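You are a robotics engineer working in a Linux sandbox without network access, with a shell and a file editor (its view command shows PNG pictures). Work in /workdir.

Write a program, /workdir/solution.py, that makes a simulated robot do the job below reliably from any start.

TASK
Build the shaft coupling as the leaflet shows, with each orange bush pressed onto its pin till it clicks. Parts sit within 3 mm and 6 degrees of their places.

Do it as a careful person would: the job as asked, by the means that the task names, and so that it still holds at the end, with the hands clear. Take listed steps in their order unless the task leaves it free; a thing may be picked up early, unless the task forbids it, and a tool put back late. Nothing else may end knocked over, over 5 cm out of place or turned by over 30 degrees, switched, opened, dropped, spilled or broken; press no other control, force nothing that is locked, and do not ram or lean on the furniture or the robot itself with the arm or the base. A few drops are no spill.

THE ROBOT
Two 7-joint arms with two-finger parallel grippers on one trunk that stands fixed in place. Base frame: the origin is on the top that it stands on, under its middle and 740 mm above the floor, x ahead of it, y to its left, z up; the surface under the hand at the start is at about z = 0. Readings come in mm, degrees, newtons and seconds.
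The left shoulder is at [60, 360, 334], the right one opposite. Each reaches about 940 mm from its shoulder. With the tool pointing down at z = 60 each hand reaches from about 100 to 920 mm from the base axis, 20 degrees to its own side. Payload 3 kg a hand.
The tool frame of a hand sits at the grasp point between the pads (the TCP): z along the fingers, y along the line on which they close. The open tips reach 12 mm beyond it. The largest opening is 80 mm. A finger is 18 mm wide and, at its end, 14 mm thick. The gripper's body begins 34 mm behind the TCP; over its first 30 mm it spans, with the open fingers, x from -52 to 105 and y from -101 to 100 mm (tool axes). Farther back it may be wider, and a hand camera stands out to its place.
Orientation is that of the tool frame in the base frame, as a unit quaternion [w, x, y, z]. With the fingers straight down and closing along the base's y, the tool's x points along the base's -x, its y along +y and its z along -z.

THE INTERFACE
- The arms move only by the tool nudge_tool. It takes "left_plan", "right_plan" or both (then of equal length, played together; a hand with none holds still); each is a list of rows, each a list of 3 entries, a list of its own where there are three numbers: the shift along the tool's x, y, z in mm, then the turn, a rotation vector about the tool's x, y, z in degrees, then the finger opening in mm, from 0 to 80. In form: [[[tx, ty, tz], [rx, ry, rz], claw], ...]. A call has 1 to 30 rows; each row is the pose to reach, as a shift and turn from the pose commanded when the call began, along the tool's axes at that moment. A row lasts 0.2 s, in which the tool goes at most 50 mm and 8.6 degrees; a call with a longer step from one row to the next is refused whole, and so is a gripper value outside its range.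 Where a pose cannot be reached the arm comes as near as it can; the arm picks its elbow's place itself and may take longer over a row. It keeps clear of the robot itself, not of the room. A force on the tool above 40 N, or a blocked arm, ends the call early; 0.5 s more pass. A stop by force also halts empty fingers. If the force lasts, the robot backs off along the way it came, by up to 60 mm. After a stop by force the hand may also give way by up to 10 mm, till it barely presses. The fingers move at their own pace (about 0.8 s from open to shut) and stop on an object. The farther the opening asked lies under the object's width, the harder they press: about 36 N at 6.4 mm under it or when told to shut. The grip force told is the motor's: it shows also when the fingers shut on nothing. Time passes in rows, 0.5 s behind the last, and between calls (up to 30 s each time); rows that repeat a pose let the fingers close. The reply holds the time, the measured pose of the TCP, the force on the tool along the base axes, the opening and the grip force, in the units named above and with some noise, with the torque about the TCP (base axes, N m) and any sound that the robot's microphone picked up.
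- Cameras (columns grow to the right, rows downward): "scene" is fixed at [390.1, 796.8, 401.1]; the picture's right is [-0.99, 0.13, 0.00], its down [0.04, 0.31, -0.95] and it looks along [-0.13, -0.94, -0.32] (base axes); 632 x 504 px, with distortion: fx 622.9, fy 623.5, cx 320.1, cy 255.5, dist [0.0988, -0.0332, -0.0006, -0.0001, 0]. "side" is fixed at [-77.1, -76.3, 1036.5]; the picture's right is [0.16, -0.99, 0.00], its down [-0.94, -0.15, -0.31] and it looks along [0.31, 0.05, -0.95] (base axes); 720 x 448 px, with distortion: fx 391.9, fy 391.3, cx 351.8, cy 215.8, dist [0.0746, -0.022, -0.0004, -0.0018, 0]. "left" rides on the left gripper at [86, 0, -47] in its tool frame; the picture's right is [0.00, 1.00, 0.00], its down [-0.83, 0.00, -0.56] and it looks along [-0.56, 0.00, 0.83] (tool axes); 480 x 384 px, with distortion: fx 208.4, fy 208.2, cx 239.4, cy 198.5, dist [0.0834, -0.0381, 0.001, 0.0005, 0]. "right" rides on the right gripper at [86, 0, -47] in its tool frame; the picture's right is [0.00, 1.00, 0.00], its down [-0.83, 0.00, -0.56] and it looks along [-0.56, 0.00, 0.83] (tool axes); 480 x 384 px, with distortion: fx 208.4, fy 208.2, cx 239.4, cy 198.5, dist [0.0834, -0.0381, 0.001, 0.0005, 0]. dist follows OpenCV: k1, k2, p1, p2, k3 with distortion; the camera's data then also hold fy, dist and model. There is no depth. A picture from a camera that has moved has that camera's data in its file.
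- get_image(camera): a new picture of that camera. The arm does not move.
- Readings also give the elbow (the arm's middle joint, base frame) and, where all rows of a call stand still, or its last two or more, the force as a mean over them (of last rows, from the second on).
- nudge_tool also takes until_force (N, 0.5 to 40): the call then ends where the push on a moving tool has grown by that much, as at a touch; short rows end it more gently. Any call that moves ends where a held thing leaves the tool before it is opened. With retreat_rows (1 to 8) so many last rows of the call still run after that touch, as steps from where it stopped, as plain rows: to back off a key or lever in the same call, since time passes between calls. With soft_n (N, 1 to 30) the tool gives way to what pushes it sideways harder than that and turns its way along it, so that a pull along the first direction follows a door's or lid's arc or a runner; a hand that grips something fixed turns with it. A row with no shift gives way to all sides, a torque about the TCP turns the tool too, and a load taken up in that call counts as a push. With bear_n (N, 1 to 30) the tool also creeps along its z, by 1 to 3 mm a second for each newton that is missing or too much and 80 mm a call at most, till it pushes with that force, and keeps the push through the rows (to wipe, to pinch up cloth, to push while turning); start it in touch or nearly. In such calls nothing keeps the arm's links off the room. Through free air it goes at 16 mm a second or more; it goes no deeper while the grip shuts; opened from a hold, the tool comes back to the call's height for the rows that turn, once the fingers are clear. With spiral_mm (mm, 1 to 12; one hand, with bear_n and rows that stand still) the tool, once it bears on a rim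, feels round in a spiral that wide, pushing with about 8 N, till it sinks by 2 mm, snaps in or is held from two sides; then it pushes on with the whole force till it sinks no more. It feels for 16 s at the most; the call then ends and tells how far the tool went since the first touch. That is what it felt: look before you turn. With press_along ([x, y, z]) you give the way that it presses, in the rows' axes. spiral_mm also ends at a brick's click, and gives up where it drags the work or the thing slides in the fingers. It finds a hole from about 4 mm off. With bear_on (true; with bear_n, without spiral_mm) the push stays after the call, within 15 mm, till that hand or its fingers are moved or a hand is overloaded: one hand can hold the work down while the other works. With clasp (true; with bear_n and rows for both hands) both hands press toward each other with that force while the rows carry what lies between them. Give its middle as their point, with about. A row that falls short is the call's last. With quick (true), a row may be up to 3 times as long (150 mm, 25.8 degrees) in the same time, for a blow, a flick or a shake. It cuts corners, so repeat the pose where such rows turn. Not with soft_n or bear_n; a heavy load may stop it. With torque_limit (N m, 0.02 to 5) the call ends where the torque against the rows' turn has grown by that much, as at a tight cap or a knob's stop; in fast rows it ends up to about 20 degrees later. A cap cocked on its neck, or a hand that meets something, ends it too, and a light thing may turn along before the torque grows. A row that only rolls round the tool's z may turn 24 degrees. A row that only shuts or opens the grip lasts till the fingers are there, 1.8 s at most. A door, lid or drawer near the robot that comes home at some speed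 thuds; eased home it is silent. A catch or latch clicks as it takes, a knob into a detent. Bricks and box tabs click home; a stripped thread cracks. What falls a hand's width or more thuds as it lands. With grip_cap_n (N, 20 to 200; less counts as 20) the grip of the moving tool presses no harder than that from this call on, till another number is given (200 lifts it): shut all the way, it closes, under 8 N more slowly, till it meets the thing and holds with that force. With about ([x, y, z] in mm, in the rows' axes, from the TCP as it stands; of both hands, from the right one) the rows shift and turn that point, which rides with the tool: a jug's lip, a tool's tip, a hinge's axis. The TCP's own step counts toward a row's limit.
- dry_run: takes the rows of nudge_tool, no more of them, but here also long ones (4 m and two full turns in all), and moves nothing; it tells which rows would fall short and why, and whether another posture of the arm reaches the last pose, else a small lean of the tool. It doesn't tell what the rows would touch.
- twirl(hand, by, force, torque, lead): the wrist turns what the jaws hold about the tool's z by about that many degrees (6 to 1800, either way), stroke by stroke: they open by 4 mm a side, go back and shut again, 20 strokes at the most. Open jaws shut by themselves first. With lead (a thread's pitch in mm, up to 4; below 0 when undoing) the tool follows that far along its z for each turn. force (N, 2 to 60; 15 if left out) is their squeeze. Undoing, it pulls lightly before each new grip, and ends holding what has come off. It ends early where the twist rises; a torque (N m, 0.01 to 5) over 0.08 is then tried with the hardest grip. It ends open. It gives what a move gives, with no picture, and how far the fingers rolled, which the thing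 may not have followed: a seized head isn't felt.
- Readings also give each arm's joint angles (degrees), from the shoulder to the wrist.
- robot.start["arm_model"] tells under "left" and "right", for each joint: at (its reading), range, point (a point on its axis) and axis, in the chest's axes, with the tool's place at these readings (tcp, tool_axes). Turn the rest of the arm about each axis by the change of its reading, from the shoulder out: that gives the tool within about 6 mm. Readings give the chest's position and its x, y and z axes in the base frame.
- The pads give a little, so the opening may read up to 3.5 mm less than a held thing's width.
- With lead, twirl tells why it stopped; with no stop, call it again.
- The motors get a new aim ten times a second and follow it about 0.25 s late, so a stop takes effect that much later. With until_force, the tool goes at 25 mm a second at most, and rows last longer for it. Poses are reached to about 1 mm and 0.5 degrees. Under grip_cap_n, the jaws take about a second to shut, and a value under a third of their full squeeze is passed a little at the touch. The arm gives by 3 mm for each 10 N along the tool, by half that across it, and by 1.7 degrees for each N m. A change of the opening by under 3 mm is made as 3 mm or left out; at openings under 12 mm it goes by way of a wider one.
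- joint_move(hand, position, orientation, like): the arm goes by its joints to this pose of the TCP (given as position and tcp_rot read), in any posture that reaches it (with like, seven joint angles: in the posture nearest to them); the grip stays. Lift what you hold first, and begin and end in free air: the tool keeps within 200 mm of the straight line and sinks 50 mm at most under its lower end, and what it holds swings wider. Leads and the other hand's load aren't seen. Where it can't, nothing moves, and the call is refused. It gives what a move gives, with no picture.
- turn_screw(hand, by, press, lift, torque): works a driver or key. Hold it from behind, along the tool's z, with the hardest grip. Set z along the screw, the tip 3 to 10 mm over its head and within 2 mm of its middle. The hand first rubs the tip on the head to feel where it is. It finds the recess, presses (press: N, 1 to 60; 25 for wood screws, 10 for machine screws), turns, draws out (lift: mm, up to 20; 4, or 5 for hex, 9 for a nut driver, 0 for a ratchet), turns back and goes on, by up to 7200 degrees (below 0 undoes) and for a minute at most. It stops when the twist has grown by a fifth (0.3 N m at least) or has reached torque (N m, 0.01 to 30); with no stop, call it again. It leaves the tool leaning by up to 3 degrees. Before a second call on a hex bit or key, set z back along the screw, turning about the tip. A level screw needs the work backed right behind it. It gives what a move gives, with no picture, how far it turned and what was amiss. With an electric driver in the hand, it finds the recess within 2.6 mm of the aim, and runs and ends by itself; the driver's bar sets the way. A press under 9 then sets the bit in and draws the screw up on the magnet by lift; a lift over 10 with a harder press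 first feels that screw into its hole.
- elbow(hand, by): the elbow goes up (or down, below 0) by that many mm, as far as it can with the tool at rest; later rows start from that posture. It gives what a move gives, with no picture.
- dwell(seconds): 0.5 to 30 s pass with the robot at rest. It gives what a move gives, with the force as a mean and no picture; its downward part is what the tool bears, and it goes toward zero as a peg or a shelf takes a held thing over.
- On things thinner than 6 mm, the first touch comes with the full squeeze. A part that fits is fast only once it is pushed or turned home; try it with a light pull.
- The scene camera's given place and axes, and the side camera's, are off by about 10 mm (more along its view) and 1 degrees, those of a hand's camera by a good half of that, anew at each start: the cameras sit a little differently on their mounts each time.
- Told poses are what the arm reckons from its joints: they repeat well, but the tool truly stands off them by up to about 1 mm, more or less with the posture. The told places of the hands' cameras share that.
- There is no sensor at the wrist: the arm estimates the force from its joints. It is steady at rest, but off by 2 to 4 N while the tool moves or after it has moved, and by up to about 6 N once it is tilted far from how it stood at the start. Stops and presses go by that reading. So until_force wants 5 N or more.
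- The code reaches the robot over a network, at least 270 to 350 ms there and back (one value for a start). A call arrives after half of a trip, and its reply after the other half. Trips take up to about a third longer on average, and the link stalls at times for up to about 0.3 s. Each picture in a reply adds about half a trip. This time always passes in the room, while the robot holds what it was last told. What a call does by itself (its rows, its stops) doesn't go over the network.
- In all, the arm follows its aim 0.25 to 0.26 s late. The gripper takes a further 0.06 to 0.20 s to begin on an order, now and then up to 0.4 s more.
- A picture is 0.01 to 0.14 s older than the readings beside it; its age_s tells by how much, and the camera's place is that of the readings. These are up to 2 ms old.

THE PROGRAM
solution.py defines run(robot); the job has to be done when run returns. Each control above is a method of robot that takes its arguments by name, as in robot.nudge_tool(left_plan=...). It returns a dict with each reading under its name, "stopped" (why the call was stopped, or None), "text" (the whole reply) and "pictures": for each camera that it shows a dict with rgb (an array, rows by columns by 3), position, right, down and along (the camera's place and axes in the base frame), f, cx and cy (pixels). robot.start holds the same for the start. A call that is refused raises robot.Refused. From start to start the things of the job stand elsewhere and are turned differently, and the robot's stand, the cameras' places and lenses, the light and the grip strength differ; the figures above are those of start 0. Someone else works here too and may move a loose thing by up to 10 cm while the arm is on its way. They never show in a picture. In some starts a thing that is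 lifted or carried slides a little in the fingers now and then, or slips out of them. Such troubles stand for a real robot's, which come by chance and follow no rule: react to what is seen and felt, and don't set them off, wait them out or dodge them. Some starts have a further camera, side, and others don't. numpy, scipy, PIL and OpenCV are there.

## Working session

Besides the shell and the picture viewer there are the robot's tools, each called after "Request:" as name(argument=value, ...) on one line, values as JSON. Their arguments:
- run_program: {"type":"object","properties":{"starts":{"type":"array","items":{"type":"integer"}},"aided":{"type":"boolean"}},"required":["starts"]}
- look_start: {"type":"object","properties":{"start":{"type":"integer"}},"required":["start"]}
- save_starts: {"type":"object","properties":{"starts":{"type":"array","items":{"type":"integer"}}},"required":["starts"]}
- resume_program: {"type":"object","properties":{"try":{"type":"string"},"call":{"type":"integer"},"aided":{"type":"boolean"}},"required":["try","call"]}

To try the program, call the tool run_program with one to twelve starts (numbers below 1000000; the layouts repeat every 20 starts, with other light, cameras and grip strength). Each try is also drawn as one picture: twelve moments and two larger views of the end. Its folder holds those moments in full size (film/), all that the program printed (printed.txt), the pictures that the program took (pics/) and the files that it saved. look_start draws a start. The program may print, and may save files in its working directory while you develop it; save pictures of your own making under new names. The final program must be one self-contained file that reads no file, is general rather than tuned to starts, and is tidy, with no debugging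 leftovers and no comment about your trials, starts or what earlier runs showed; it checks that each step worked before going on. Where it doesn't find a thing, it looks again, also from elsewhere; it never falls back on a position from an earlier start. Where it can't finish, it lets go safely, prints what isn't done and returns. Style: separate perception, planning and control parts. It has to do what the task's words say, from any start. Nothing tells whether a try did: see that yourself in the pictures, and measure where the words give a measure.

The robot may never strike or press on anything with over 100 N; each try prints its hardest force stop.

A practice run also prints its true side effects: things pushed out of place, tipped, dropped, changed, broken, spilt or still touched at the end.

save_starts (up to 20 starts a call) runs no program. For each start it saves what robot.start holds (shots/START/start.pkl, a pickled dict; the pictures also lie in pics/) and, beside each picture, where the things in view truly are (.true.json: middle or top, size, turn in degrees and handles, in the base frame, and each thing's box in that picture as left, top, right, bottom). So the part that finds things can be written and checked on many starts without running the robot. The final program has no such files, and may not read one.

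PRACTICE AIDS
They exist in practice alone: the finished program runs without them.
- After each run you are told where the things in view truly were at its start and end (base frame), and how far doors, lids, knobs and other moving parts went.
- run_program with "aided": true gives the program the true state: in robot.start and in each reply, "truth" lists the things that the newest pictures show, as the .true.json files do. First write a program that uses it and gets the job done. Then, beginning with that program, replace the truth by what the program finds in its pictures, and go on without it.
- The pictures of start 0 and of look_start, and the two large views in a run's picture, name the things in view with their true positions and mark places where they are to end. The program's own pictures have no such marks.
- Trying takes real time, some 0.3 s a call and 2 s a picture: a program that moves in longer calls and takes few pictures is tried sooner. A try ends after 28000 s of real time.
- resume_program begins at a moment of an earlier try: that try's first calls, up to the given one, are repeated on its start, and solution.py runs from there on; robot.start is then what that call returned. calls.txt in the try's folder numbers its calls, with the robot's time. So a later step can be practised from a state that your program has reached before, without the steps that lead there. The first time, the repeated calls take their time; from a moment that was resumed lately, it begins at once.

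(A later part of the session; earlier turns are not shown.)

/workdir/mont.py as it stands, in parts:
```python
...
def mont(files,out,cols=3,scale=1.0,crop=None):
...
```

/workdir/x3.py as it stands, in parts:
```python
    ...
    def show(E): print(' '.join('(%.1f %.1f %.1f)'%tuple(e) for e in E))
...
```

```bash
cd /workdir; ls; wc -l src/*.py x_collect.py x4.py t_cal.py
```

```text
lib0.py
mont.py
pics
runs
shots
solution.py
src
start0
t_cal.py
t_kin.py
truth.py
v
x1.py
x2.py
x3.py
x4.py
x_collect.py
   15 src/00_head.py
   61 src/10_geometry.py
   59 src/30_kin.py
   56 src/31_solids.py
   49 src/32_body.py
  137 src/33_motion.py
   42 x_collect.py
   29 x4.py
   55 t_cal.py
  503 total
```

```bash
cd /workdir; cat src/00_head.py src/10_geometry.py src/30_kin.py src/31_solids.py src/32_body.py src/33_motion.py
```

```text
"""Builds the pin-and-bush shaft coupling of the leaflet.

Order of work: brass ring over the spigot, six drive pins, six bushes pressed
till they click, upper half over the bushes, line-up bar through both halves.

The file has four parts: geometry, perception, planning and control.
Lengths are in mm, forces in N, and angles in radians unless a name says "deg".
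"""
import cv2
import numpy as np
from scipy import ndimage
from scipy.optimize import least_squares
from scipy.sparse.csgraph import dijkstra
from scipy.spatial.transform import Rotation

# =============================================================================
# Geometry
# =============================================================================

HANDS = ("left", "right")
UP = np.array([0.0, 0.0, 1.0])
DOWN_POSE = np.diag([-1.0, 1.0, -1.0])


def unit(v):
    v = np.asarray(v, float)
    return v / np.maximum(np.linalg.norm(v, axis=-1, keepdims=True), 1e-12)


def wrap(angle, period=2 * np.pi):
    return (angle + period / 2) % period - period / 2


def axis_turn(angle, axis):
    """Rotation matrices about x (0), y (1) or z (2), for any array of angles."""
    angle = np.asarray(angle, float)
    i, j = (axis + 1) % 3, (axis + 2) % 3
    out = np.zeros(angle.shape + (3, 3))
    out[..., axis, axis] = 1
    out[..., i, i] = out[..., j, j] = np.cos(angle)
    out[..., j, i] = np.sin(angle)
    out[..., i, j] = -out[..., j, i]
    return out


def rotvec_matrix(vector):
    return Rotation.from_rotvec(vector).as_matrix()


def matrix_rotvec(matrix):
    return Rotation.from_matrix(matrix).as_rotvec()


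def tool_pose(yaw=0.0, pitch=0.0):
    """Fingers down, turned about the vertical; pitch above 0 lowers the camera's side."""
    return axis_turn(yaw, 2) @ axis_turn(-np.asarray(pitch, float), 1) @ DOWN_POSE


def yaw_of(rot):
    return np.arctan2(-rot[0, 1], rot[1, 1])


def frame_along(axis):
    """A rotation whose z is the given axis: the shortest turn from the vertical."""
    cross = np.cross(UP, axis)
    sine = np.linalg.norm(cross)
    if sine < 1e-9:
        return np.eye(3) if axis[2] > 0 else np.diag([1.0, -1.0, -1.0])
    return rotvec_matrix(cross / sine * np.arctan2(sine, axis[2]))


def heading(angle):
    angle = np.asarray(angle, float)
    return np.stack([np.cos(angle), np.sin(angle), np.zeros_like(angle)], -1)


class Kinematics:
    """Forward and closed-form inverse kinematics of one arm."""

    ELBOW = np.array([82.5, 0.0, 316.0])
    FOREARM = np.array([-82.5, 0.0, 384.0])
    TOOL = np.array([-88.0, 0.0, 207.0])

    def __init__(self, start, hand):
        model = start["arm_model"][hand]
        self.shoulder = np.array(model["point"][0]) + np.array(start["chest position"]).round()
        mirror = np.sign(model["axis"][0][2])
        self.signs = np.array([mirror, 1, mirror, 1, mirror, 1, mirror])
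        self.low, self.high = np.sort(np.radians(model["range"]) * self.signs[:, None], 1).T

    def from_reading(self, degrees):
        return np.radians(degrees) * self.signs

    def to_reading(self, q):
        return [float(a) for a in np.degrees(q * self.signs)]

    def frames(self, q):
        """(rotations, origins) of links 1 to 6 and of the tool, for postures (n, 7)."""
        rot, place, out = np.eye(3), np.tile(self.shoulder, (len(q), 1)), []
        for joint in range(7):
            step = {3: self.ELBOW, 4: self.FOREARM, 6: self.TOOL}.get(joint)
            if step is not None:
                place = place + rot @ step
            rot = rot @ axis_turn(q[:, joint], 1 if joint % 2 else 2)
            out.append((rot, place))
        return out

    def margin(self, q):
        """How far the joint nearest to its end is from it."""
        return np.minimum(q - self.low, self.high - q).min(-1)

    def solve(self, place, rot, q7):
        """The four postures (n, 4, 7) for each pose and last joint angle; NaN where none."""
        rot6 = rot @ axis_turn(-q7, 2)
        reach = place - rot6 @ self.TOOL - self.shoulder
        upper, fore = np.linalg.norm(self.ELBOW), np.linalg.norm(self.FOREARM)
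        kink = np.arctan2(self.ELBOW[0], self.ELBOW[2]) - np.arctan2(self.FOREARM[0], self.FOREARM[2])
        out = np.full((len(q7), 4, 7), np.nan)
        with np.errstate(invalid="ignore", divide="ignore"):
            q4 = kink + np.arccos(((reach ** 2).sum(-1) - upper ** 2 - fore ** 2) / (2 * upper * fore))
            in4 = axis_turn(-q4, 1) @ self.ELBOW + self.FOREARM
            in6 = np.einsum("nji,nj->ni", rot6, reach)
            first = np.arcsin(-in6[:, 1] / in4[:, 0])
            for k, q5 in enumerate((first, wrap(np.pi - first))):
                q6 = np.arctan2(in4[:, 0] * np.cos(q5), in4[:, 2]) - np.arctan2(in6[:, 0], in6[:, 2])
                q6 = wrap(q6 - np.pi / 2) + np.pi / 2
                rot3 = rot6 @ axis_turn(-q6, 1) @ axis_turn(-q5, 2) @ axis_turn(-q4, 1)
                for m, s in enumerate((1, -1)):
                    q1 = np.arctan2(s * rot3[:, 1, 2], s * rot3[:, 0, 2])
                    q2 = s * np.arccos(np.clip(rot3[:, 2, 2], -1, 1))
                    q3 = np.arctan2(s * rot3[:, 2, 1], -s * rot3[:, 2, 0])
                    out[:, 2 * k + m] = np.stack([q1, q2, q3, q4, q5, q6, q7], -1)
        return out


class Box:
    """An upright box, as an obstacle."""

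    def __init__(self, centre, size, z_range, yaw=0.0):
        self.centre = np.array([centre[0], centre[1], np.mean(z_range)])
        self.half = np.array([size[0], size[1], z_range[1] - z_range[0]]) / 2
        self.rot = axis_turn(yaw, 2)
        self.reach = np.linalg.norm(self.half)

    def distance(self, points):
        out = np.abs((points - self.centre) @ self.rot) - self.half
        return np.linalg.norm(np.maximum(out, 0), axis=-1) + np.minimum(out.max(-1), 0)


class Cylinder:
    """A flat-ended cylinder between two points, as an obstacle."""

    def __init__(self, a, b, radius):
        a, b = np.asarray(a, float), np.asarray(b, float)
        self.centre, self.axis = (a + b) / 2, unit(b - a)
        self.half, self.radius = np.linalg.norm(b - a) / 2, radius
        self.reach = np.hypot(self.half, radius)

    def distance(self, points):
        offset = points - self.centre
        along = offset @ self.axis
        side = np.sqrt(np.maximum((offset ** 2).sum(-1) - along ** 2, 0)) - self.radius
        end = np.abs(along) - self.half
        return np.hypot(np.maximum(side, 0), np.maximum(end, 0)) + np.minimum(np.maximum(side, end), 0)


class Convex:
    """The space behind a set of planes (point, outward normal), as an obstacle."""

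    centre, reach = np.zeros(3), np.inf

    def __init__(self, planes):
        self.normals = unit([normal for _, normal in planes])
        self.offsets = np.einsum("ij,ij->i", self.normals, np.array([p for p, _ in planes], float))

    def distance(self, points):
        return (points @ self.normals.T - self.offsets).max(-1)


def clearance(solids, points, radii=0.0, horizon=80.0):
    """Least gap between the solids and each set of spheres (..., n, 3), up to the horizon."""
    flat = points.reshape(-1, 3)
    slack = horizon + np.max(radii)
    low, high = flat.min(0) - slack, flat.max(0) + slack
    gap = np.full(points.shape[:-2], horizon)
    for solid in solids:
        if np.all(solid.centre + solid.reach > low) and np.all(solid.centre - solid.reach < high):
            gap = np.minimum(gap, (solid.distance(points) - radii).min(-1))
    return gap


def sphere_chain(a, b, radius, count):
    return [[*p, radius] for p in np.linspace(a, b, count)]


# Spheres (x, y, z, radius) that wrap each link, in the frames of Kinematics.frames.
LINK_SPHERES = {
    1: sphere_chain([0, -72, 0], [0, 72, 0], 58, 3) + sphere_chain([0, 0, 75], [0, 0, 235], 58, 4),
    2: sphere_chain([82, -52, 316], [82, 52, 316], 57, 3) + [[40, 0, 275, 55]],
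    3: sphere_chain([-82, 0, 60], [-82, 0, 170], 57, 3) + [[-40, 0, 30, 55]],
    4: sphere_chain([0, -78, 0], [0, 78, 0], 50, 3) + sphere_chain([0, -75, -65], [0, -55, -165], 35, 3)
    + sphere_chain([0, 75, -65], [0, 55, -165], 35, 3),
    5: sphere_chain([-88, 0, -30], [-88, 0, 20], 50, 2) + [[-45, 0, 0, 50]],
    6: [[0, 0, -140, 48]] + [[x, y, -122, 30] for x in (-42, 42) for y in (-42, 42)]
    + sphere_chain([0, -78, -84], [0, 78, -84], 33, 5) + sphere_chain([0, -84, -54], [0, 84, -54], 26, 6)
    + [[90, 0, -55, 22], [55, 0, -70, 12], [-40, 0, -70, 24]]
    + [[0, y, z, 15] for y in (-48, 0, 48) for z in (-22, 0)],
}

# The parts of the robot that do not move: the two arm bases and the camera mast.
MAST = [Cylinder([-8, 0, 0], [-8, 0, 70], 58), Box([-22, 0], [200, 60], (66, 94)),
        Cylinder([-10, 0, 80], [-150, 0, 900], 24), Box([-150, 0], [260, 300], (820, 1100))]


def arm_base(shoulder):
    x, y, z = shoulder
    return [Cylinder([x, y, 0], [x, y, z], 66), Cylinder([x, y, 0], [x, y, 60], 80),
            Box([x - 75, y], [160, 194], (0, 25)), Box([x - 65, y], [130, 150], (0, 140))]


class ArmShape:
    """One arm as a set of spheres."""

    def __init__(self, kinematics):
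        self.kinematics = kinematics
        self.local = {link: np.array(s, float) for link, s in LINK_SPHERES.items()}
        self.radii = np.concatenate([s[:, 3] for s in self.local.values()])
        self.links = np.concatenate([[link] * len(s) for link, s in self.local.items()])

    def centres(self, frames):
        return np.concatenate([frames[link][1][:, None] + s[:, :3] @ frames[link][0].transpose(0, 2, 1)
                               for link, s in self.local.items()], 1)


def sphere_gap(a, radii_a, b, radii_b):
    """Least gap between two sets of spheres, for each posture."""
    squares = (a ** 2).sum(-1)[:, :, None] + (b ** 2).sum(-1)[:, None] - 2 * a @ b.transpose(0, 2, 1)
    return (np.sqrt(np.maximum(squares, 0)) - radii_a[:, None] - radii_b).min((1, 2))


class MotionPlanner:
    """Chooses postures and joint paths that keep clear of the robot and the room."""

    JOINT_MARGIN = np.radians(4)
    ROBOT_GAP, ROOM_GAP = 12.0, 14.0
    JOINT_WEIGHTS = np.array([1.0, 1.0, 0.8, 0.8, 0.6, 0.6, 0.25])

    def __init__(self, start):
        self.arms = {hand: Kinematics(start, hand) for hand in HANDS}
        self.shapes = {hand: ArmShape(self.arms[hand]) for hand in HANDS}
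        self.bases = {hand: arm_base(self.arms[hand].shoulder) for hand in HANDS}
        self.fixed = MAST + self.bases["left"] + self.bases["right"]
        self.posture = {}
        self.random = np.random.default_rng(1)

    def tool(self, hand, q):
        rot, place = self.arms[hand].frames(q[None])[-1]
        return place[0], rot[0]

    def gaps(self, hand, q, room, load=None, partner=True, with_hand=True):
        """Gap to the robot and gap to the room for postures (n, 7); load: held spheres."""
        shape, other = self.shapes[hand], HANDS[hand == "left"]
        frames = self.arms[hand].frames(q)
        centres, radii, links = shape.centres(frames), shape.radii, shape.links
        if load is not None:
            held = frames[6][1][:, None] + load[:, :3] @ frames[6][0].transpose(0, 2, 1)
            centres = np.concatenate([centres, held], 1)
            radii, links = np.r_[radii, load[:, 3]], np.r_[links, [6] * len(load)]
        outer, upper = links >= 4, links == 1
        far = (links >= 3) & (with_hand | (links < 6))
        robot = np.minimum(clearance(MAST, centres[:, far | (links < 3)], radii[far | (links < 3)]),
                           clearance(self.bases["left"] + self.bases["right"], centres[:, far], radii[far]))
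        robot = np.minimum(robot, sphere_gap(centres[:, outer], radii[outer], centres[:, upper], radii[upper]))
        if partner:
            theirs = self.shapes[other].centres(self.arms[other].frames(self.posture[other][None]))
            robot = np.minimum(robot, sphere_gap(centres, radii, theirs, self.shapes[other].radii) - 15)
        moving = (links >= 2) & (with_hand | (links < 6))
        return robot, clearance(room, centres[:, moving], radii[moving])

    def postures(self, hand, place, rot):
        """All postures, sampled over the last joint, that hold the tool in a pose."""
        arm = self.arms[hand]
        q7 = np.arange(arm.low[6], arm.high[6], np.radians(1.5))
        q = arm.solve(np.asarray(place, float), rot, q7).reshape(-1, 7)
        return q[arm.margin(q) > self.JOINT_MARGIN]

    def follow(self, hand, q, place, rot):
        """For each posture, the nearest one that holds the tool in a nearby pose (NaN if none)."""
        arm = self.arms[hand]
        shifts = np.radians([0, -3, 3, -8, 8, -16, 16])
        q7 = (q[:, 6:] + shifts).ravel()
        options = arm.solve(np.asarray(place, float), rot, q7).reshape(len(q), -1, 7)
        change = np.abs(options - q[:, None]).max(-1)
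        change[~(arm.margin(options) > self.JOINT_MARGIN)] = np.inf
        best = change.argmin(1)
        out = options[np.arange(len(q)), best]
        out[change.min(1) > np.radians(35)] = np.nan
        return out

    def strain(self, hand, q):
        """How awkward postures are: near joint ends, twisted, or stretched out."""
        near_end = np.maximum(np.radians(20) - self.arms[hand].margin(q), 0)
        stretched = np.maximum(np.radians(50) - q[:, 3], 0)
        return 5 * near_end + 0.5 * np.abs(q[:, 2]) + 0.7 * np.abs(q[:, 4]) + 3 * stretched

    def travel(self, a, b):
        return np.linalg.norm((a - b) * self.JOINT_WEIGHTS, axis=-1)

    def ranked(self, hand, place, rot, room, load=None, partner=True):
        """Clear postures for a pose with their costs, the best first."""
        q = self.postures(hand, place, rot)
        if len(q) == 0:
            return q, np.zeros(0)
        robot, free = self.gaps(hand, q, room, load, partner)
        keep = (robot > self.ROBOT_GAP) & (free > self.ROOM_GAP)
        cost = self.strain(hand, q) + 0.25 * self.travel(q, self.posture[hand]) + np.maximum(50 - robot, 0) / 30
        order = np.argsort(cost[keep])
        return q[keep][order], cost[keep][order]

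    def is_free(self, hand, a, b, room, load, max_tilt):
        """Whether the straight joint move from a to b is clear and stays near its chord."""
        share = np.linspace(0, 1, int(np.abs(a - b).max() / np.radians(2.5)) + 4)[:, None]
        q = a + share * (b - a)
        rot, place = self.arms[hand].frames(q)[-1]
        tilt = np.arccos(np.clip(-rot[:, 2, 2], -1, 1))
        if (np.linalg.norm(place - place[0] - share * (place[-1] - place[0]), axis=1).max() > 130
                or place[:, 2].min() < min(place[0, 2], place[-1, 2]) - 30
                or tilt.max() > max(tilt[0], tilt[-1]) + max_tilt):
            return False
        robot, free = self.gaps(hand, q, room, load)
        return (robot.min() >= min(self.ROBOT_GAP, robot[0] - 1, robot[-1] - 1)
                and free.min() >= min(self.ROOM_GAP, free[0] - 1, free[-1] - 1))

    def waypoints(self, hand, a, b, room, load):
        """Clear postures with the tool high up and near upright, spread between a and b."""
        arm, count = self.arms[hand], 1500
        q = a + self.random.uniform(-0.1, 1.1, (count, 1)) * (b - a) + self.random.normal(0, 0.3, (count, 7))
        rot, place = arm.frames(q)[-1]
        place[:, 2] = self.random.uniform(190, 380, count)
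        upright = tool_pose(np.arctan2(-rot[:, 0, 1], rot[:, 1, 1]))
        options = arm.solve(place, upright, q[:, 6])
        change = np.nan_to_num(self.travel(options, q[:, None]), nan=np.inf)
        q = options[np.arange(count), change.argmin(1)]
        q = q[arm.margin(q) > self.JOINT_MARGIN][:250]
        if len(q) == 0:
            return q
        robot, free = self.gaps(hand, q, room, load)
        return q[(robot > self.ROBOT_GAP + 8) & (free > self.ROOM_GAP + 8)]

    def path(self, hand, goal, room, load=None, max_tilt=np.radians(25)):
        """Postures to pass through on the way to the goal, or None: a lazy roadmap search."""
        start = self.posture[hand]
        if self.is_free(hand, start, goal, room, load, max_tilt):
            return [goal]
        nodes = np.vstack([start, goal, self.waypoints(hand, start, goal, room, load)])
        length = self.travel(nodes[:, None], nodes[None])
        cost = length + 0.3 * length ** 2 + 0.5
        cost[0, 1] = cost[1, 0] = np.inf
        checked = set()
        for _ in range(300):
            _, before = dijkstra(cost, indices=0, return_predecessors=True)
            if before[1] < 0:
                return None
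            route = [1]
            while route[0] != 0:
                route.insert(0, before[route[0]])
            for i, j in zip(route, route[1:]):
                if (i, j) not in checked:
                    if not self.is_free(hand, nodes[i], nodes[j], room, load, max_tilt):
                        cost[i, j] = cost[j, i] = np.inf
                        break
                    checked.add((i, j))
            else:
                return list(nodes[route[1:]])
        return None
```

```bash
cd /workdir; cat x_collect.py x4.py t_cal.py truth.py mont.py
```

```text
import pickle,time
LOG=[]
def q2R(q): return Rotation.from_quat([q[1],q[2],q[3],q[0]]).as_matrix()
def R2q(R):
    q=Rotation.from_matrix(R).as_quat(); return [float(q[3]),float(q[0]),float(q[1]),float(q[2])]
def extra(r):
    return [l for l in r['text'].split('\n') if not l.startswith(('time_s','left_','right_','chest','left joints','right joints'))]
ROOM=[Box([300,0],[2000,3000],(-100,110)),Convex([([400,0,0],[-1,0,0.6]),([0,0,268],UP)]),Convex([([740,0,0],[-1,0,0])])]
class X:
    def __init__(s,robot):
        s.r=robot; s.P=MotionPlanner(robot.start); s.upd(robot.start)
    def upd(s,r):
        s.last=r
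        for h in HANDS: s.P.posture[h]=s.P.arms[h].from_reading(r[h+'_joint angles'])
    def pose(s,h): return np.array(s.last[h+'_position']),q2R(s.last[h+'_tcp_rot'])
    def go(s,h,p=None,R=None,w=80,step=45,astep=8,hold=0,**kw):
        p0,R0=s.pose(h); p=p0 if p is None else np.array(p,float); R=R0 if R is None else R
        d=R0.T@(p-p0); rv=np.degrees(matrix_rotvec(R0.T@R))
        n=int(max(1,np.ceil(np.linalg.norm(d)/step),np.ceil(np.linalg.norm(rv)/astep)))
        rows=[[list(map(float,d*k/n)),list(map(float,rv*k/n)),float(w)] for k in range(1,n+1)]
        rows+=[rows[-1]]*hold
        r=s.r.nudge_tool(**{h+'_plan':rows},**kw); s.upd(r)
        print(h[0],'go',np.round(p,1),'->',r[h+'_position'],'F',r[h+'_wrist_force'],'w',r[h+'_width'],r[h+'_gripper_force'],'t',r['time_s'],r['stopped'] or '',extra(r))
        return r
    def jm(s,h,p,R,room=ROOM):
        t=time.time()
        Q,c=s.P.ranked(h,p,R,room)
        if not len(Q): print('no posture',h,p); return False
        path=s.P.path(h,Q[0],room)
        if path is None: print('no path',h,p); return False
        t=time.time()-t
        for q in path:
            pp,RR=s.P.tool(h,q); t0=s.last['time_s']; q0=s.P.posture[h]
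            try: r=s.r.joint_move(hand=h,position=[float(v) for v in pp],orientation=R2q(RR),like=s.P.arms[h].to_reading(q))
            except s.r.Refused as e: print('REFUSED',h,pp,e); return False
            s.upd(r)
            print(h[0],'jm',np.round(pp),'err',np.round(np.array(r[h+'_position'])-pp,1),'q',np.round(np.degrees(q)).astype(int),'qerr %.1f dq %.0f dt %.1f plan %.2f'%(np.degrees(np.abs(q-s.P.posture[h]).max()),np.degrees(np.abs(q-q0).max()),r['time_s']-t0,t),r['stopped'] or '',extra(r))
        return True
    def shot(s,c,tag=''):
        r=s.r.get_image(camera=c); LOG.append(dict(cam=c,tag=tag,pic=r['pictures'][c],state={k:v for k,v in s.last.items() if k!='pictures'},truth=r.get('truth')))
        return r
def save(): pickle.dump(LOG,open('log.pkl','wb'))
def run(robot):
    x=X(robot); rad=np.radians
    import builtins; pr=builtins.print; builtins.print=lambda *a,**k: pr(*a,**k) if not (len(a)>1 and str(a[1]) in ('jm','go')) else None
    for h in HANDS:
        p,R=x.pose(h); x.go(h,[min(p[0],520),p[1],max(p[2],345)],w=12,hold=2)
    SG=dict(left=1,right=-1)
    def park(h): x.jm(h,[260,SG[h]*640,330],tool_pose(SG[h]*rad(55)))
    first='left' if x.pose('right')[0][1]+x.pose('left')[0][1]<0 else 'right'
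    second=HANDS[first=='left']
    park(second)
    T=None
    for h in (first,second):
        s=SG[h]
        for px,py,yaw in ((470,420,0),(280,400,0),(170,160,-60),(260,40,-30),(420,170,0)):
            if x.jm(h,[px,s*py,230+(px>450)*30],tool_pose(s*rad(yaw),rad(-30))):
                r=x.shot(h,'survey')
                for t in r['truth']:
                    if t['name'].startswith('lower'): T=np.array(t['centre'])
        if T is None: T=np.array([310,0,0])
        base=np.arctan2(T[1]-s*360,T[0]-60)
        if x.jm(h,[T[0],T[1],190],tool_pose(base*.6)):
            x.shot(h,'cal')
            q7=np.degrees(x.P.posture[h][6]); yaw0=yaw_of(x.pose(h)[1])
            mid=np.degrees(x.P.arms[h].low[6]+x.P.arms[h].high[6])/2
            for d in (-100,0,100):
                x.go(h,[T[0],T[1],125],tool_pose(yaw0-rad(mid*.4+d-q7)),w=12,hold=1); x.shot(h,'cal')
            x.go(h,[T[0],T[1],200],w=12)
        park(h)
    save(); builtins.print=pr
import pickle,sys
for f in ('00_head','10_geometry'): exec(open(f'src/{f}.py').read())
np.set_printoptions(precision=2,suppress=True,linewidth=200)
L=pickle.load(open(sys.argv[1],'rb'))
def q2R(q): return Rotation.from_quat([q[1],q[2],q[3],q[0]]).as_matrix()
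M0=Rotation.from_euler('xyz',[-34.22,0,90],degrees=True).as_matrix(); m0=np.array([86.1,0.2,-47.35])
def proj(p,R,C,P):
    c=(P-C)@R; x=c[...,0]/c[...,2]; y=c[...,1]/c[...,2]; k1,k2,p1,p2,k3=p['dist']; r2=x*x+y*y; d=1+k1*r2+k2*r2*r2
    return np.stack([p['f']*(x*d+2*p1*x*y+p2*(r2+2*x*x))+p['cx'],p['fy']*(y*d+p1*(r2+2*y*y)+2*p2*x*y)+p['cy']],-1)
def base(l,mode):
    p=l['pic'];h=l['cam']
    if mode=='cam': return np.stack([p['right'],p['down'],p['along']],1),p['position']
    R=q2R(l['state'][h+'_tcp_rot']); return R@M0,l['state'][h+'_position']+R@m0
def cam(l,mode,x):
    R,C=base(l,mode); return R@rotvec_matrix(x[3:6]/100),C+R@x[:3]
def holes(l):
    g=cv2.cvtColor(l['pic']['rgb'],cv2.COLOR_RGB2GRAY)
    R,C=base(l,'cam'); T=[t for t in l['truth'] if t['name'].startswith('lower')][0]
    c=np.array([*T['centre'][:2],50]); m=np.zeros(g.shape,np.uint8); cv2.fillPoly(m,[proj(l['pic'],R,C,c+50*heading(np.linspace(0,6.28,40))).astype(np.int32)],1)
    n,lab,st,cen=cv2.connectedComponentsWithStats((g<0.5*np.median(g[m>0])).astype(np.uint8))
    out=[]
    for k in range(6):
        uv=proj(l['pic'],R,C,c+36*heading(np.radians(T['yaw']+60*k))); ok=(st[:,4]>40)&(st[:,4]<700)
        out.append(cen[ok][np.argmin(np.linalg.norm(cen[ok]-uv,axis=1))])
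    return np.array(out),c,np.radians(T['yaw'])
A=np.linspace(0,2*np.pi,24,endpoint=False); A2=np.linspace(0,2*np.pi,72,endpoint=False)
def model(y):
    c=np.array([y[0],y[1],y[2]])
    H=(c+y[4]*heading(y[3]+np.arange(6)*np.pi/3))[:,None]+y[5]*heading(A)
    O=c+[0,0,y[7]]+y[6]*heading(A2)
    return np.vstack([H.reshape(-1,3),O]),np.vstack([np.tile(heading(A),(6,1)),-heading(A2)])
def edges(l,R,C,y,k):
    P,N=model(y); uv=proj(l['pic'],R,C,P); t=proj(l['pic'],R,C,P+0.1*np.cross(UP,N))-uv; n=unit(np.stack([t[:,1],-t[:,0]],1)); n*=np.sign(((proj(l['pic'],R,C,P+0.1*N)-uv)*n).sum(1))[:,None]
    g=l['pic']['rgb'].astype(np.float32).mean(2); s=np.arange(-k,k+.01,.25)
    pr=ndimage.map_coordinates(g,[uv[:,1,None]+n[:,1,None]*s,uv[:,0,None]+n[:,0,None]*s],order=1)
    d=ndimage.gaussian_filter1d(pr,2.5,axis=1,order=1); i=np.clip(d.argmax(1),1,len(s)-2); r=np.arange(len(i))
    a,b,c=d[r,i-1],d[r,i],d[r,i+1]; o=s[i]+.25*np.clip(.5*(a-c)/(a-2*b+c-1e-9),-1,1)
    return uv+n*o[:,None],n
for h in HANDS:
  V=[l for l in L if l['cam']==h and l['tag']=='cal']
  for mode in ('cam','tool'):
    H=[holes(l) for l in V]; c,yaw=H[0][1:]
    f=lambda z:np.concatenate([(proj(l['pic'],*cam(l,mode,z[:6]),np.array([z[6],z[7],50])+36*heading(z[8]+np.arange(6)*np.pi/3))-hh[0]).ravel() for l,hh in zip(V,H)])
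    z=least_squares(f,np.r_[np.zeros(6),c[:2],yaw]).x
    z=np.r_[z[:6],z[6],z[7],50,z[8],36,6.6,49.5,0]
    for k in (4,3,2):
        E=[edges(l,*cam(l,mode,z[:6]),z[6:],k) for l in V]
        f=lambda z:np.concatenate([((proj(l['pic'],*cam(l,mode,z[:6]),model(z[6:])[0])-e)*n).sum(1) for l,(e,n) in zip(V,E)])
        z=least_squares(f,z,loss='soft_l1',f_scale=.3).x
    r=f(z).reshape(len(V),-1)
    print(h,mode,'mount',z[:6],'flange',z[6:],'rms holes',r[:,:144].std(1),'rim',r[:,144:].std(1))
    for l,(e,n) in zip(V,E):
        g=lambda d:((proj(l['pic'],*cam(l,mode,z[:6]),model(z[6:])[0]+d)-e)*n).sum(1)
        s=least_squares(g,np.zeros(3),loss='soft_l1',f_scale=.3); print('    shift',s.x,'%.2f'%s.fun.std(),end='')
    print()
import json,glob,numpy as np
def truth(s):
    out={}
    for f in glob.glob(f'shots/{s}/pics/*.true.json'):
        for t in json.load(open(f))['things']:
            out[(t['name'],tuple(t['centre']))]=t
    return list(out.values())
if __name__=='__main__':
    for s in range(20):
        T=truth(s)
        print('==',s)
        for n in sorted(set(t['name'] for t in T)):
            print('  ',n[:12],[tuple(int(v) for v in t['centre'])+((t['tilt'],) if t['tilt'] else ())+((int(t['yaw']),) if n in('leaflet',) else ()) for t in T if t['name']==n])
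import cv2,sys,numpy as np,os
def mont(files,out,cols=3,scale=1.0,crop=None):
    ims=[]
    for f in files:
        im=cv2.imread(f) if isinstance(f,str) else f
        if crop: im=im[crop[1]:crop[3],crop[0]:crop[2]]
        im=cv2.resize(im,None,fx=scale,fy=scale,interpolation=cv2.INTER_CUBIC)
        if isinstance(f,str): cv2.putText(im,os.path.basename(f)[:-4],(3,14),0,0.5,(0,255,255),1)
        ims.append(im)
    h=max(i.shape[0] for i in ims); w=max(i.shape[1] for i in ims)
    ims=[cv2.copyMakeBorder(i,0,h-i.shape[0],0,w-i.shape[1],0) for i in ims]
    while len(ims)%cols: ims.append(np.zeros_like(ims[0]))
    cv2.imwrite(out,np.vstack([np.hstack(ims[i:i+cols]) for i in range(0,len(ims),cols)]))
if __name__=='__main__':
    mont(sys.argv[4:],sys.argv[1],int(sys.argv[2]),float(sys.argv[3]))
```

View /workdir/start0/pics/000_scene.png

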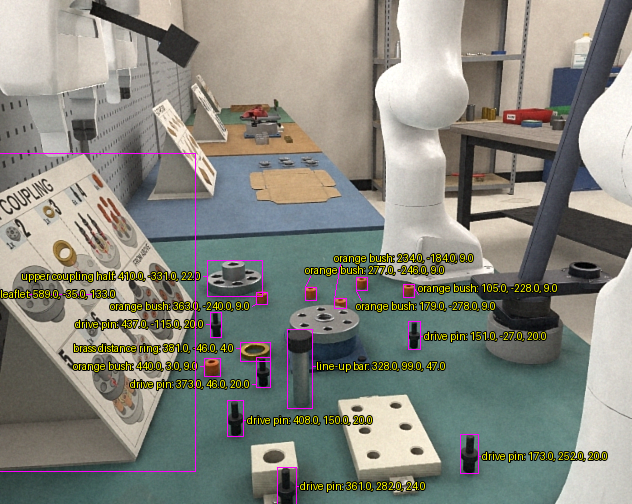

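```bash
cd /workdir; cat > t_show.py <<'E'
import pickle,sys,cv2
from mont import mont
L=pickle.load(open(sys.argv[1],'rb'))
sel=[l for l in L if sys.argv[2] in l['tag']]
ims=[cv2.cvtColor(l['pic']['rgb'],cv2.COLOR_RGB2BGR) for l in sel]
mont(ims,'v/show.png',int(sys.argv[3]),float(sys.argv[4]))
print(len(ims))
E
python t_show.py runs/008_start18/log.pkl survey 3 1.0; python truth.py | awk '/== 18/,/== 19/'
```

```text
8
== 18
   brass distan [(131, 242, 4)]
   drive pin [(455, 20, 20), (416, 211, 9, 80), (266, -66, 20), (414, 104, 20), (247, 101, 20), (446, -25, 20)]
   leaflet [(644, 43, 133, -87)]
   line-up bar [(394, 153, 47)]
   orange bush [(392, -208, 9), (399, -72, 9), (215, -98, 9), (475, 123, 9), (274, -160, 9), (346, -257, 9)]
   upper coupli [(318, -392, 22)]
== 19
```

View /workdir/v/show.png

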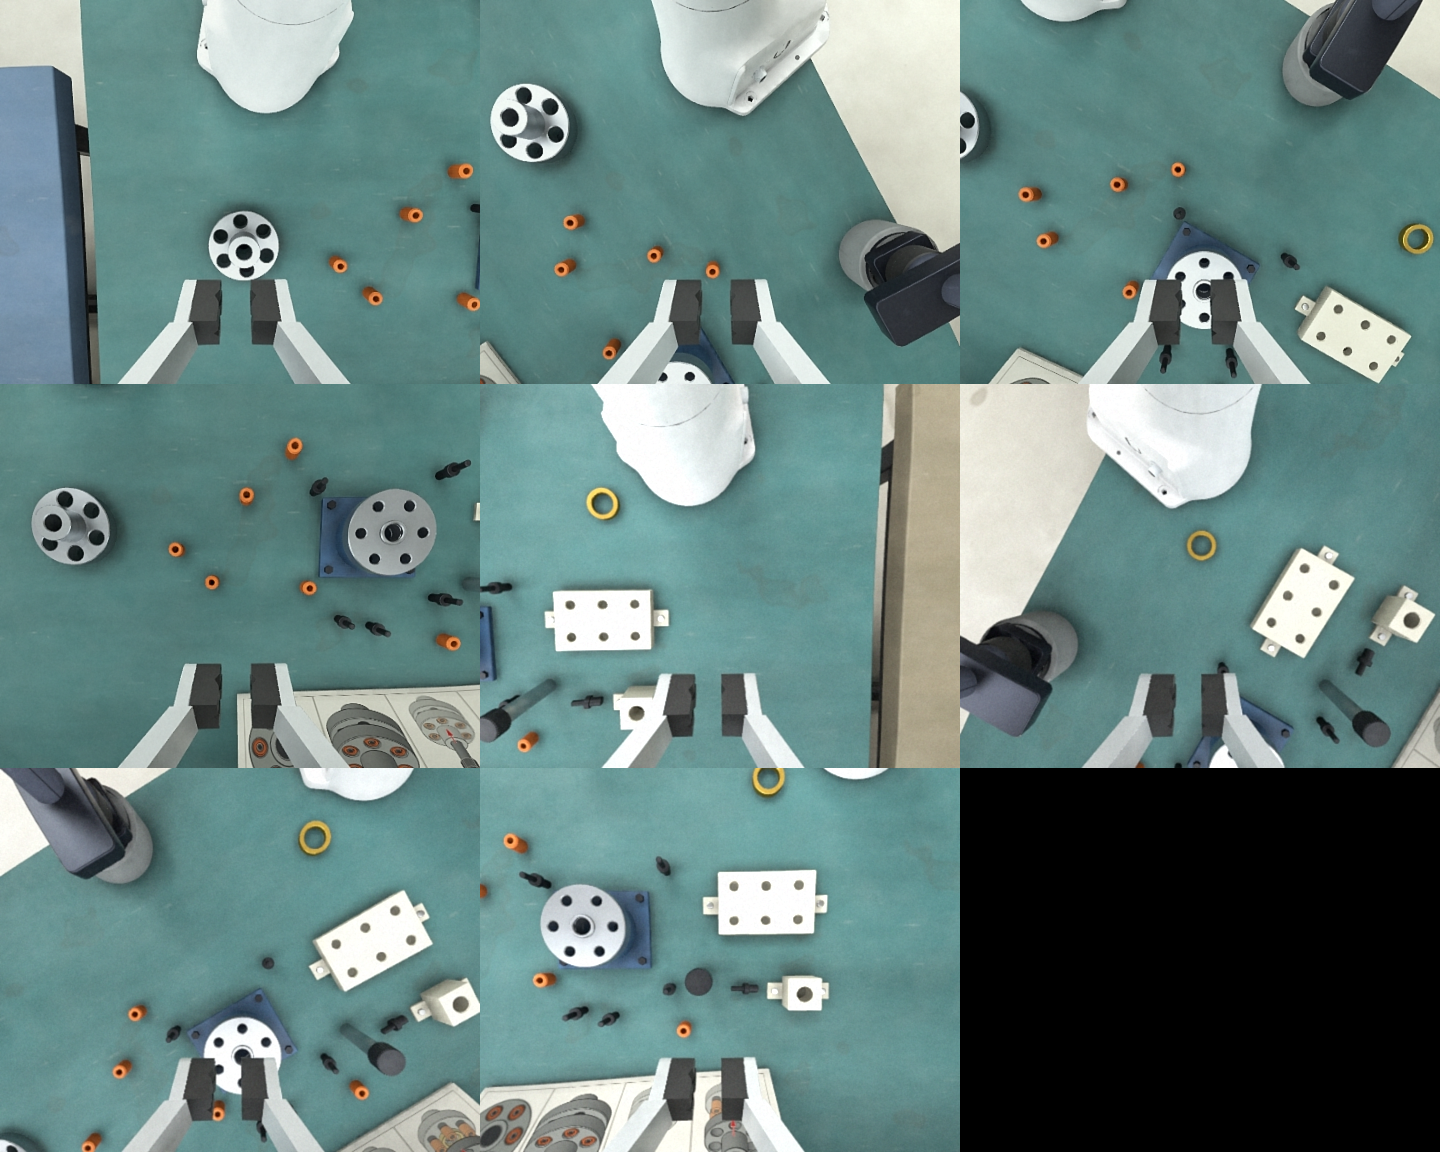

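```bash
cd /workdir; python mont.py v/show.png 5 0.45 $(for s in $(seq 0 19); do echo shots/$s/pics/000_scene.png; done)
sed -i 's/((470,420,0),(280,400,0)/((420,420,0),(280,400,0)/; s/230+(px>450)\*30/230/' x4.py
cat src/00_head.py src/10_geometry.py src/3[0-3]*.py x_collect.py x4.py > solution.py
```

```text
(no output)
```

View /workdir/v/show.png

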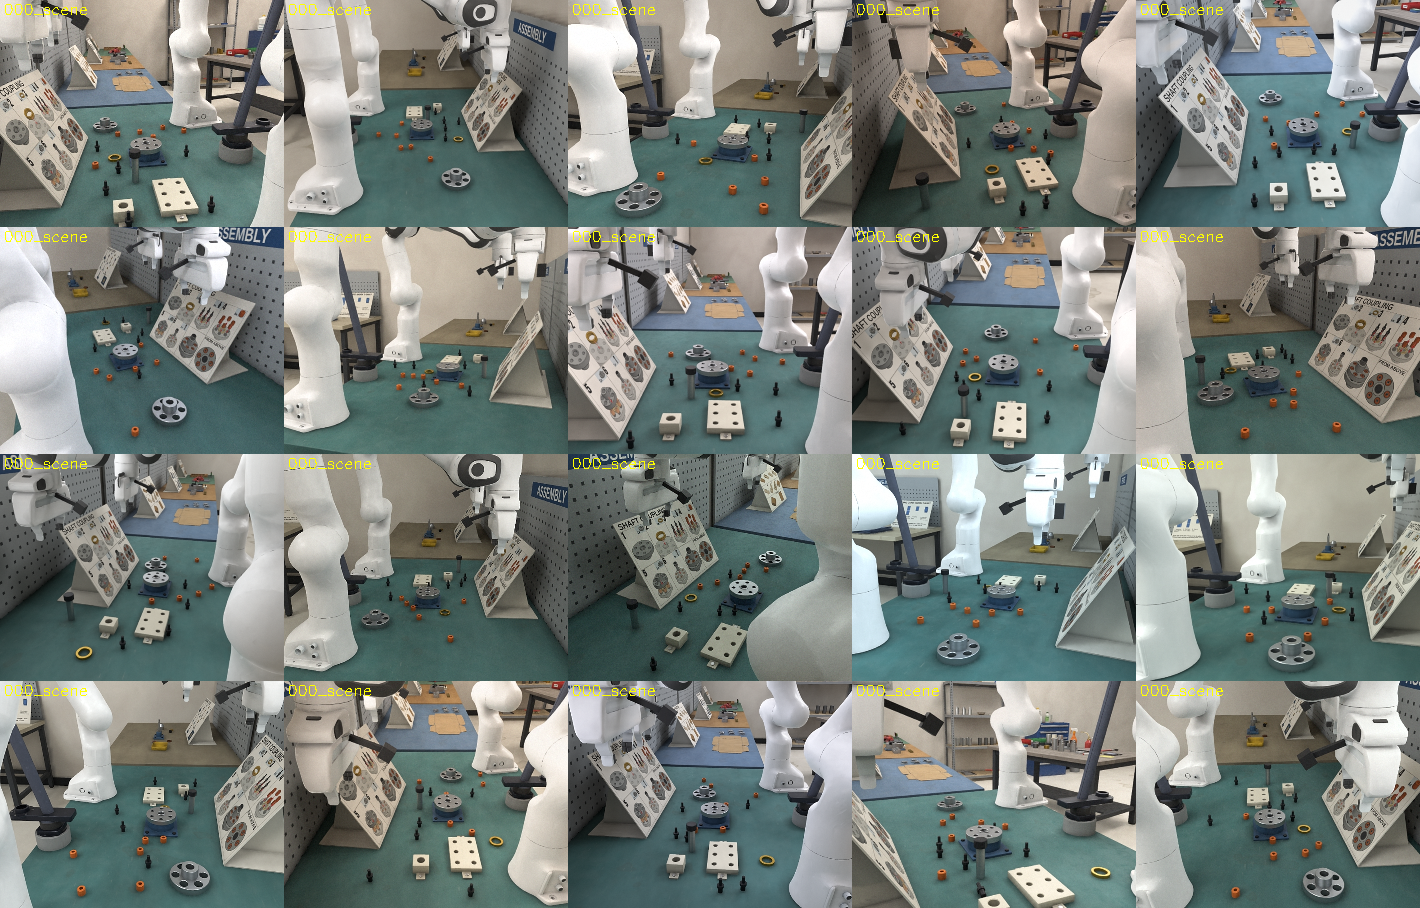

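Request:
run_program(starts=[5], aided=true)

```text
start 5: the program ran to its end; ended at 82 s after 45 calls; force stops 0; side effects: none; picture: runs/009_start5/film.png
truly, at the start (base frame, mm): brass distance ring middle [342.0, 408.0, 4.0], turned -78.0 degrees; drive pin middle [429.0, 133.0, 20.0], turned -20.0 degrees; drive pin middle [335.0, 406.0, 20.0], turned 172.0 degrees; drive pin middle [339.0, -122.0, 20.0], turned 150.0 degrees; drive pin middle [229.0, 125.0, 20.0], turned 81.0 degrees; drive pin middle [431.0, 375.0, 20.0], turned 8.0 degrees; drive pin middle [472.0, 197.0, 20.0], turned -164.0 degrees; upper coupling half middle [361.0, -314.0, 22.0], turned 154.0 degrees; line-up bar middle [558.0, 324.0, 47.0], turned -131.0 degrees; orange bush middle [434.0, -63.0, 9.0], turned 137.0 degrees; orange bush middle [238.0, -93.0, 9.0], turned 93.0 degrees; orange bush middle [341.0, -75.0, 9.0], turned 122.0 degrees; orange bush middle [244.0, -348.0, 9.0], turned -53.0 degrees; orange bush middle [427.0, 93.0, 9.0], turned 101.0 degrees; orange bush middle [203.0, -36.0, 9.0], turned -69.0 degrees; leaflet middle [618.0, -22.0, 133.0], turned -85.0 degrees
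truly, at the end (base frame, mm): brass distance ring middle [342.0, 408.0, 4.0], turned -78.0 degrees; drive pin middle [429.0, 133.0, 20.0], turned -20.0 degrees; drive pin middle [335.0, 406.0, 20.0], turned 172.0 degrees; drive pin middle [339.0, -122.0, 20.0], turned 150.0 degrees; drive pin middle [229.0, 125.0, 20.0], turned 81.0 degrees; drive pin middle [431.0, 375.0, 20.0], turned 8.0 degrees; drive pin middle [472.0, 197.0, 20.0], turned -164.0 degrees; upper coupling half middle [361.0, -314.0, 22.0], turned 154.0 degrees; line-up bar middle [558.0, 324.0, 47.0], turned -131.0 degrees; orange bush middle [434.0, -63.0, 9.0], turned 137.0 degrees; orange bush middle [238.0, -93.0, 9.0], turned 93.0 degrees; orange bush middle [341.0, -75.0, 9.0], turned 122.0 degrees; orange bush middle [244.0, -348.0, 9.0], turned -53.0 degrees; orange bush middle [427.0, 93.0, 9.0], turned 101.0 degrees; orange bush middle [203.0, -36.0, 9.0], turned -69.0 degrees
```

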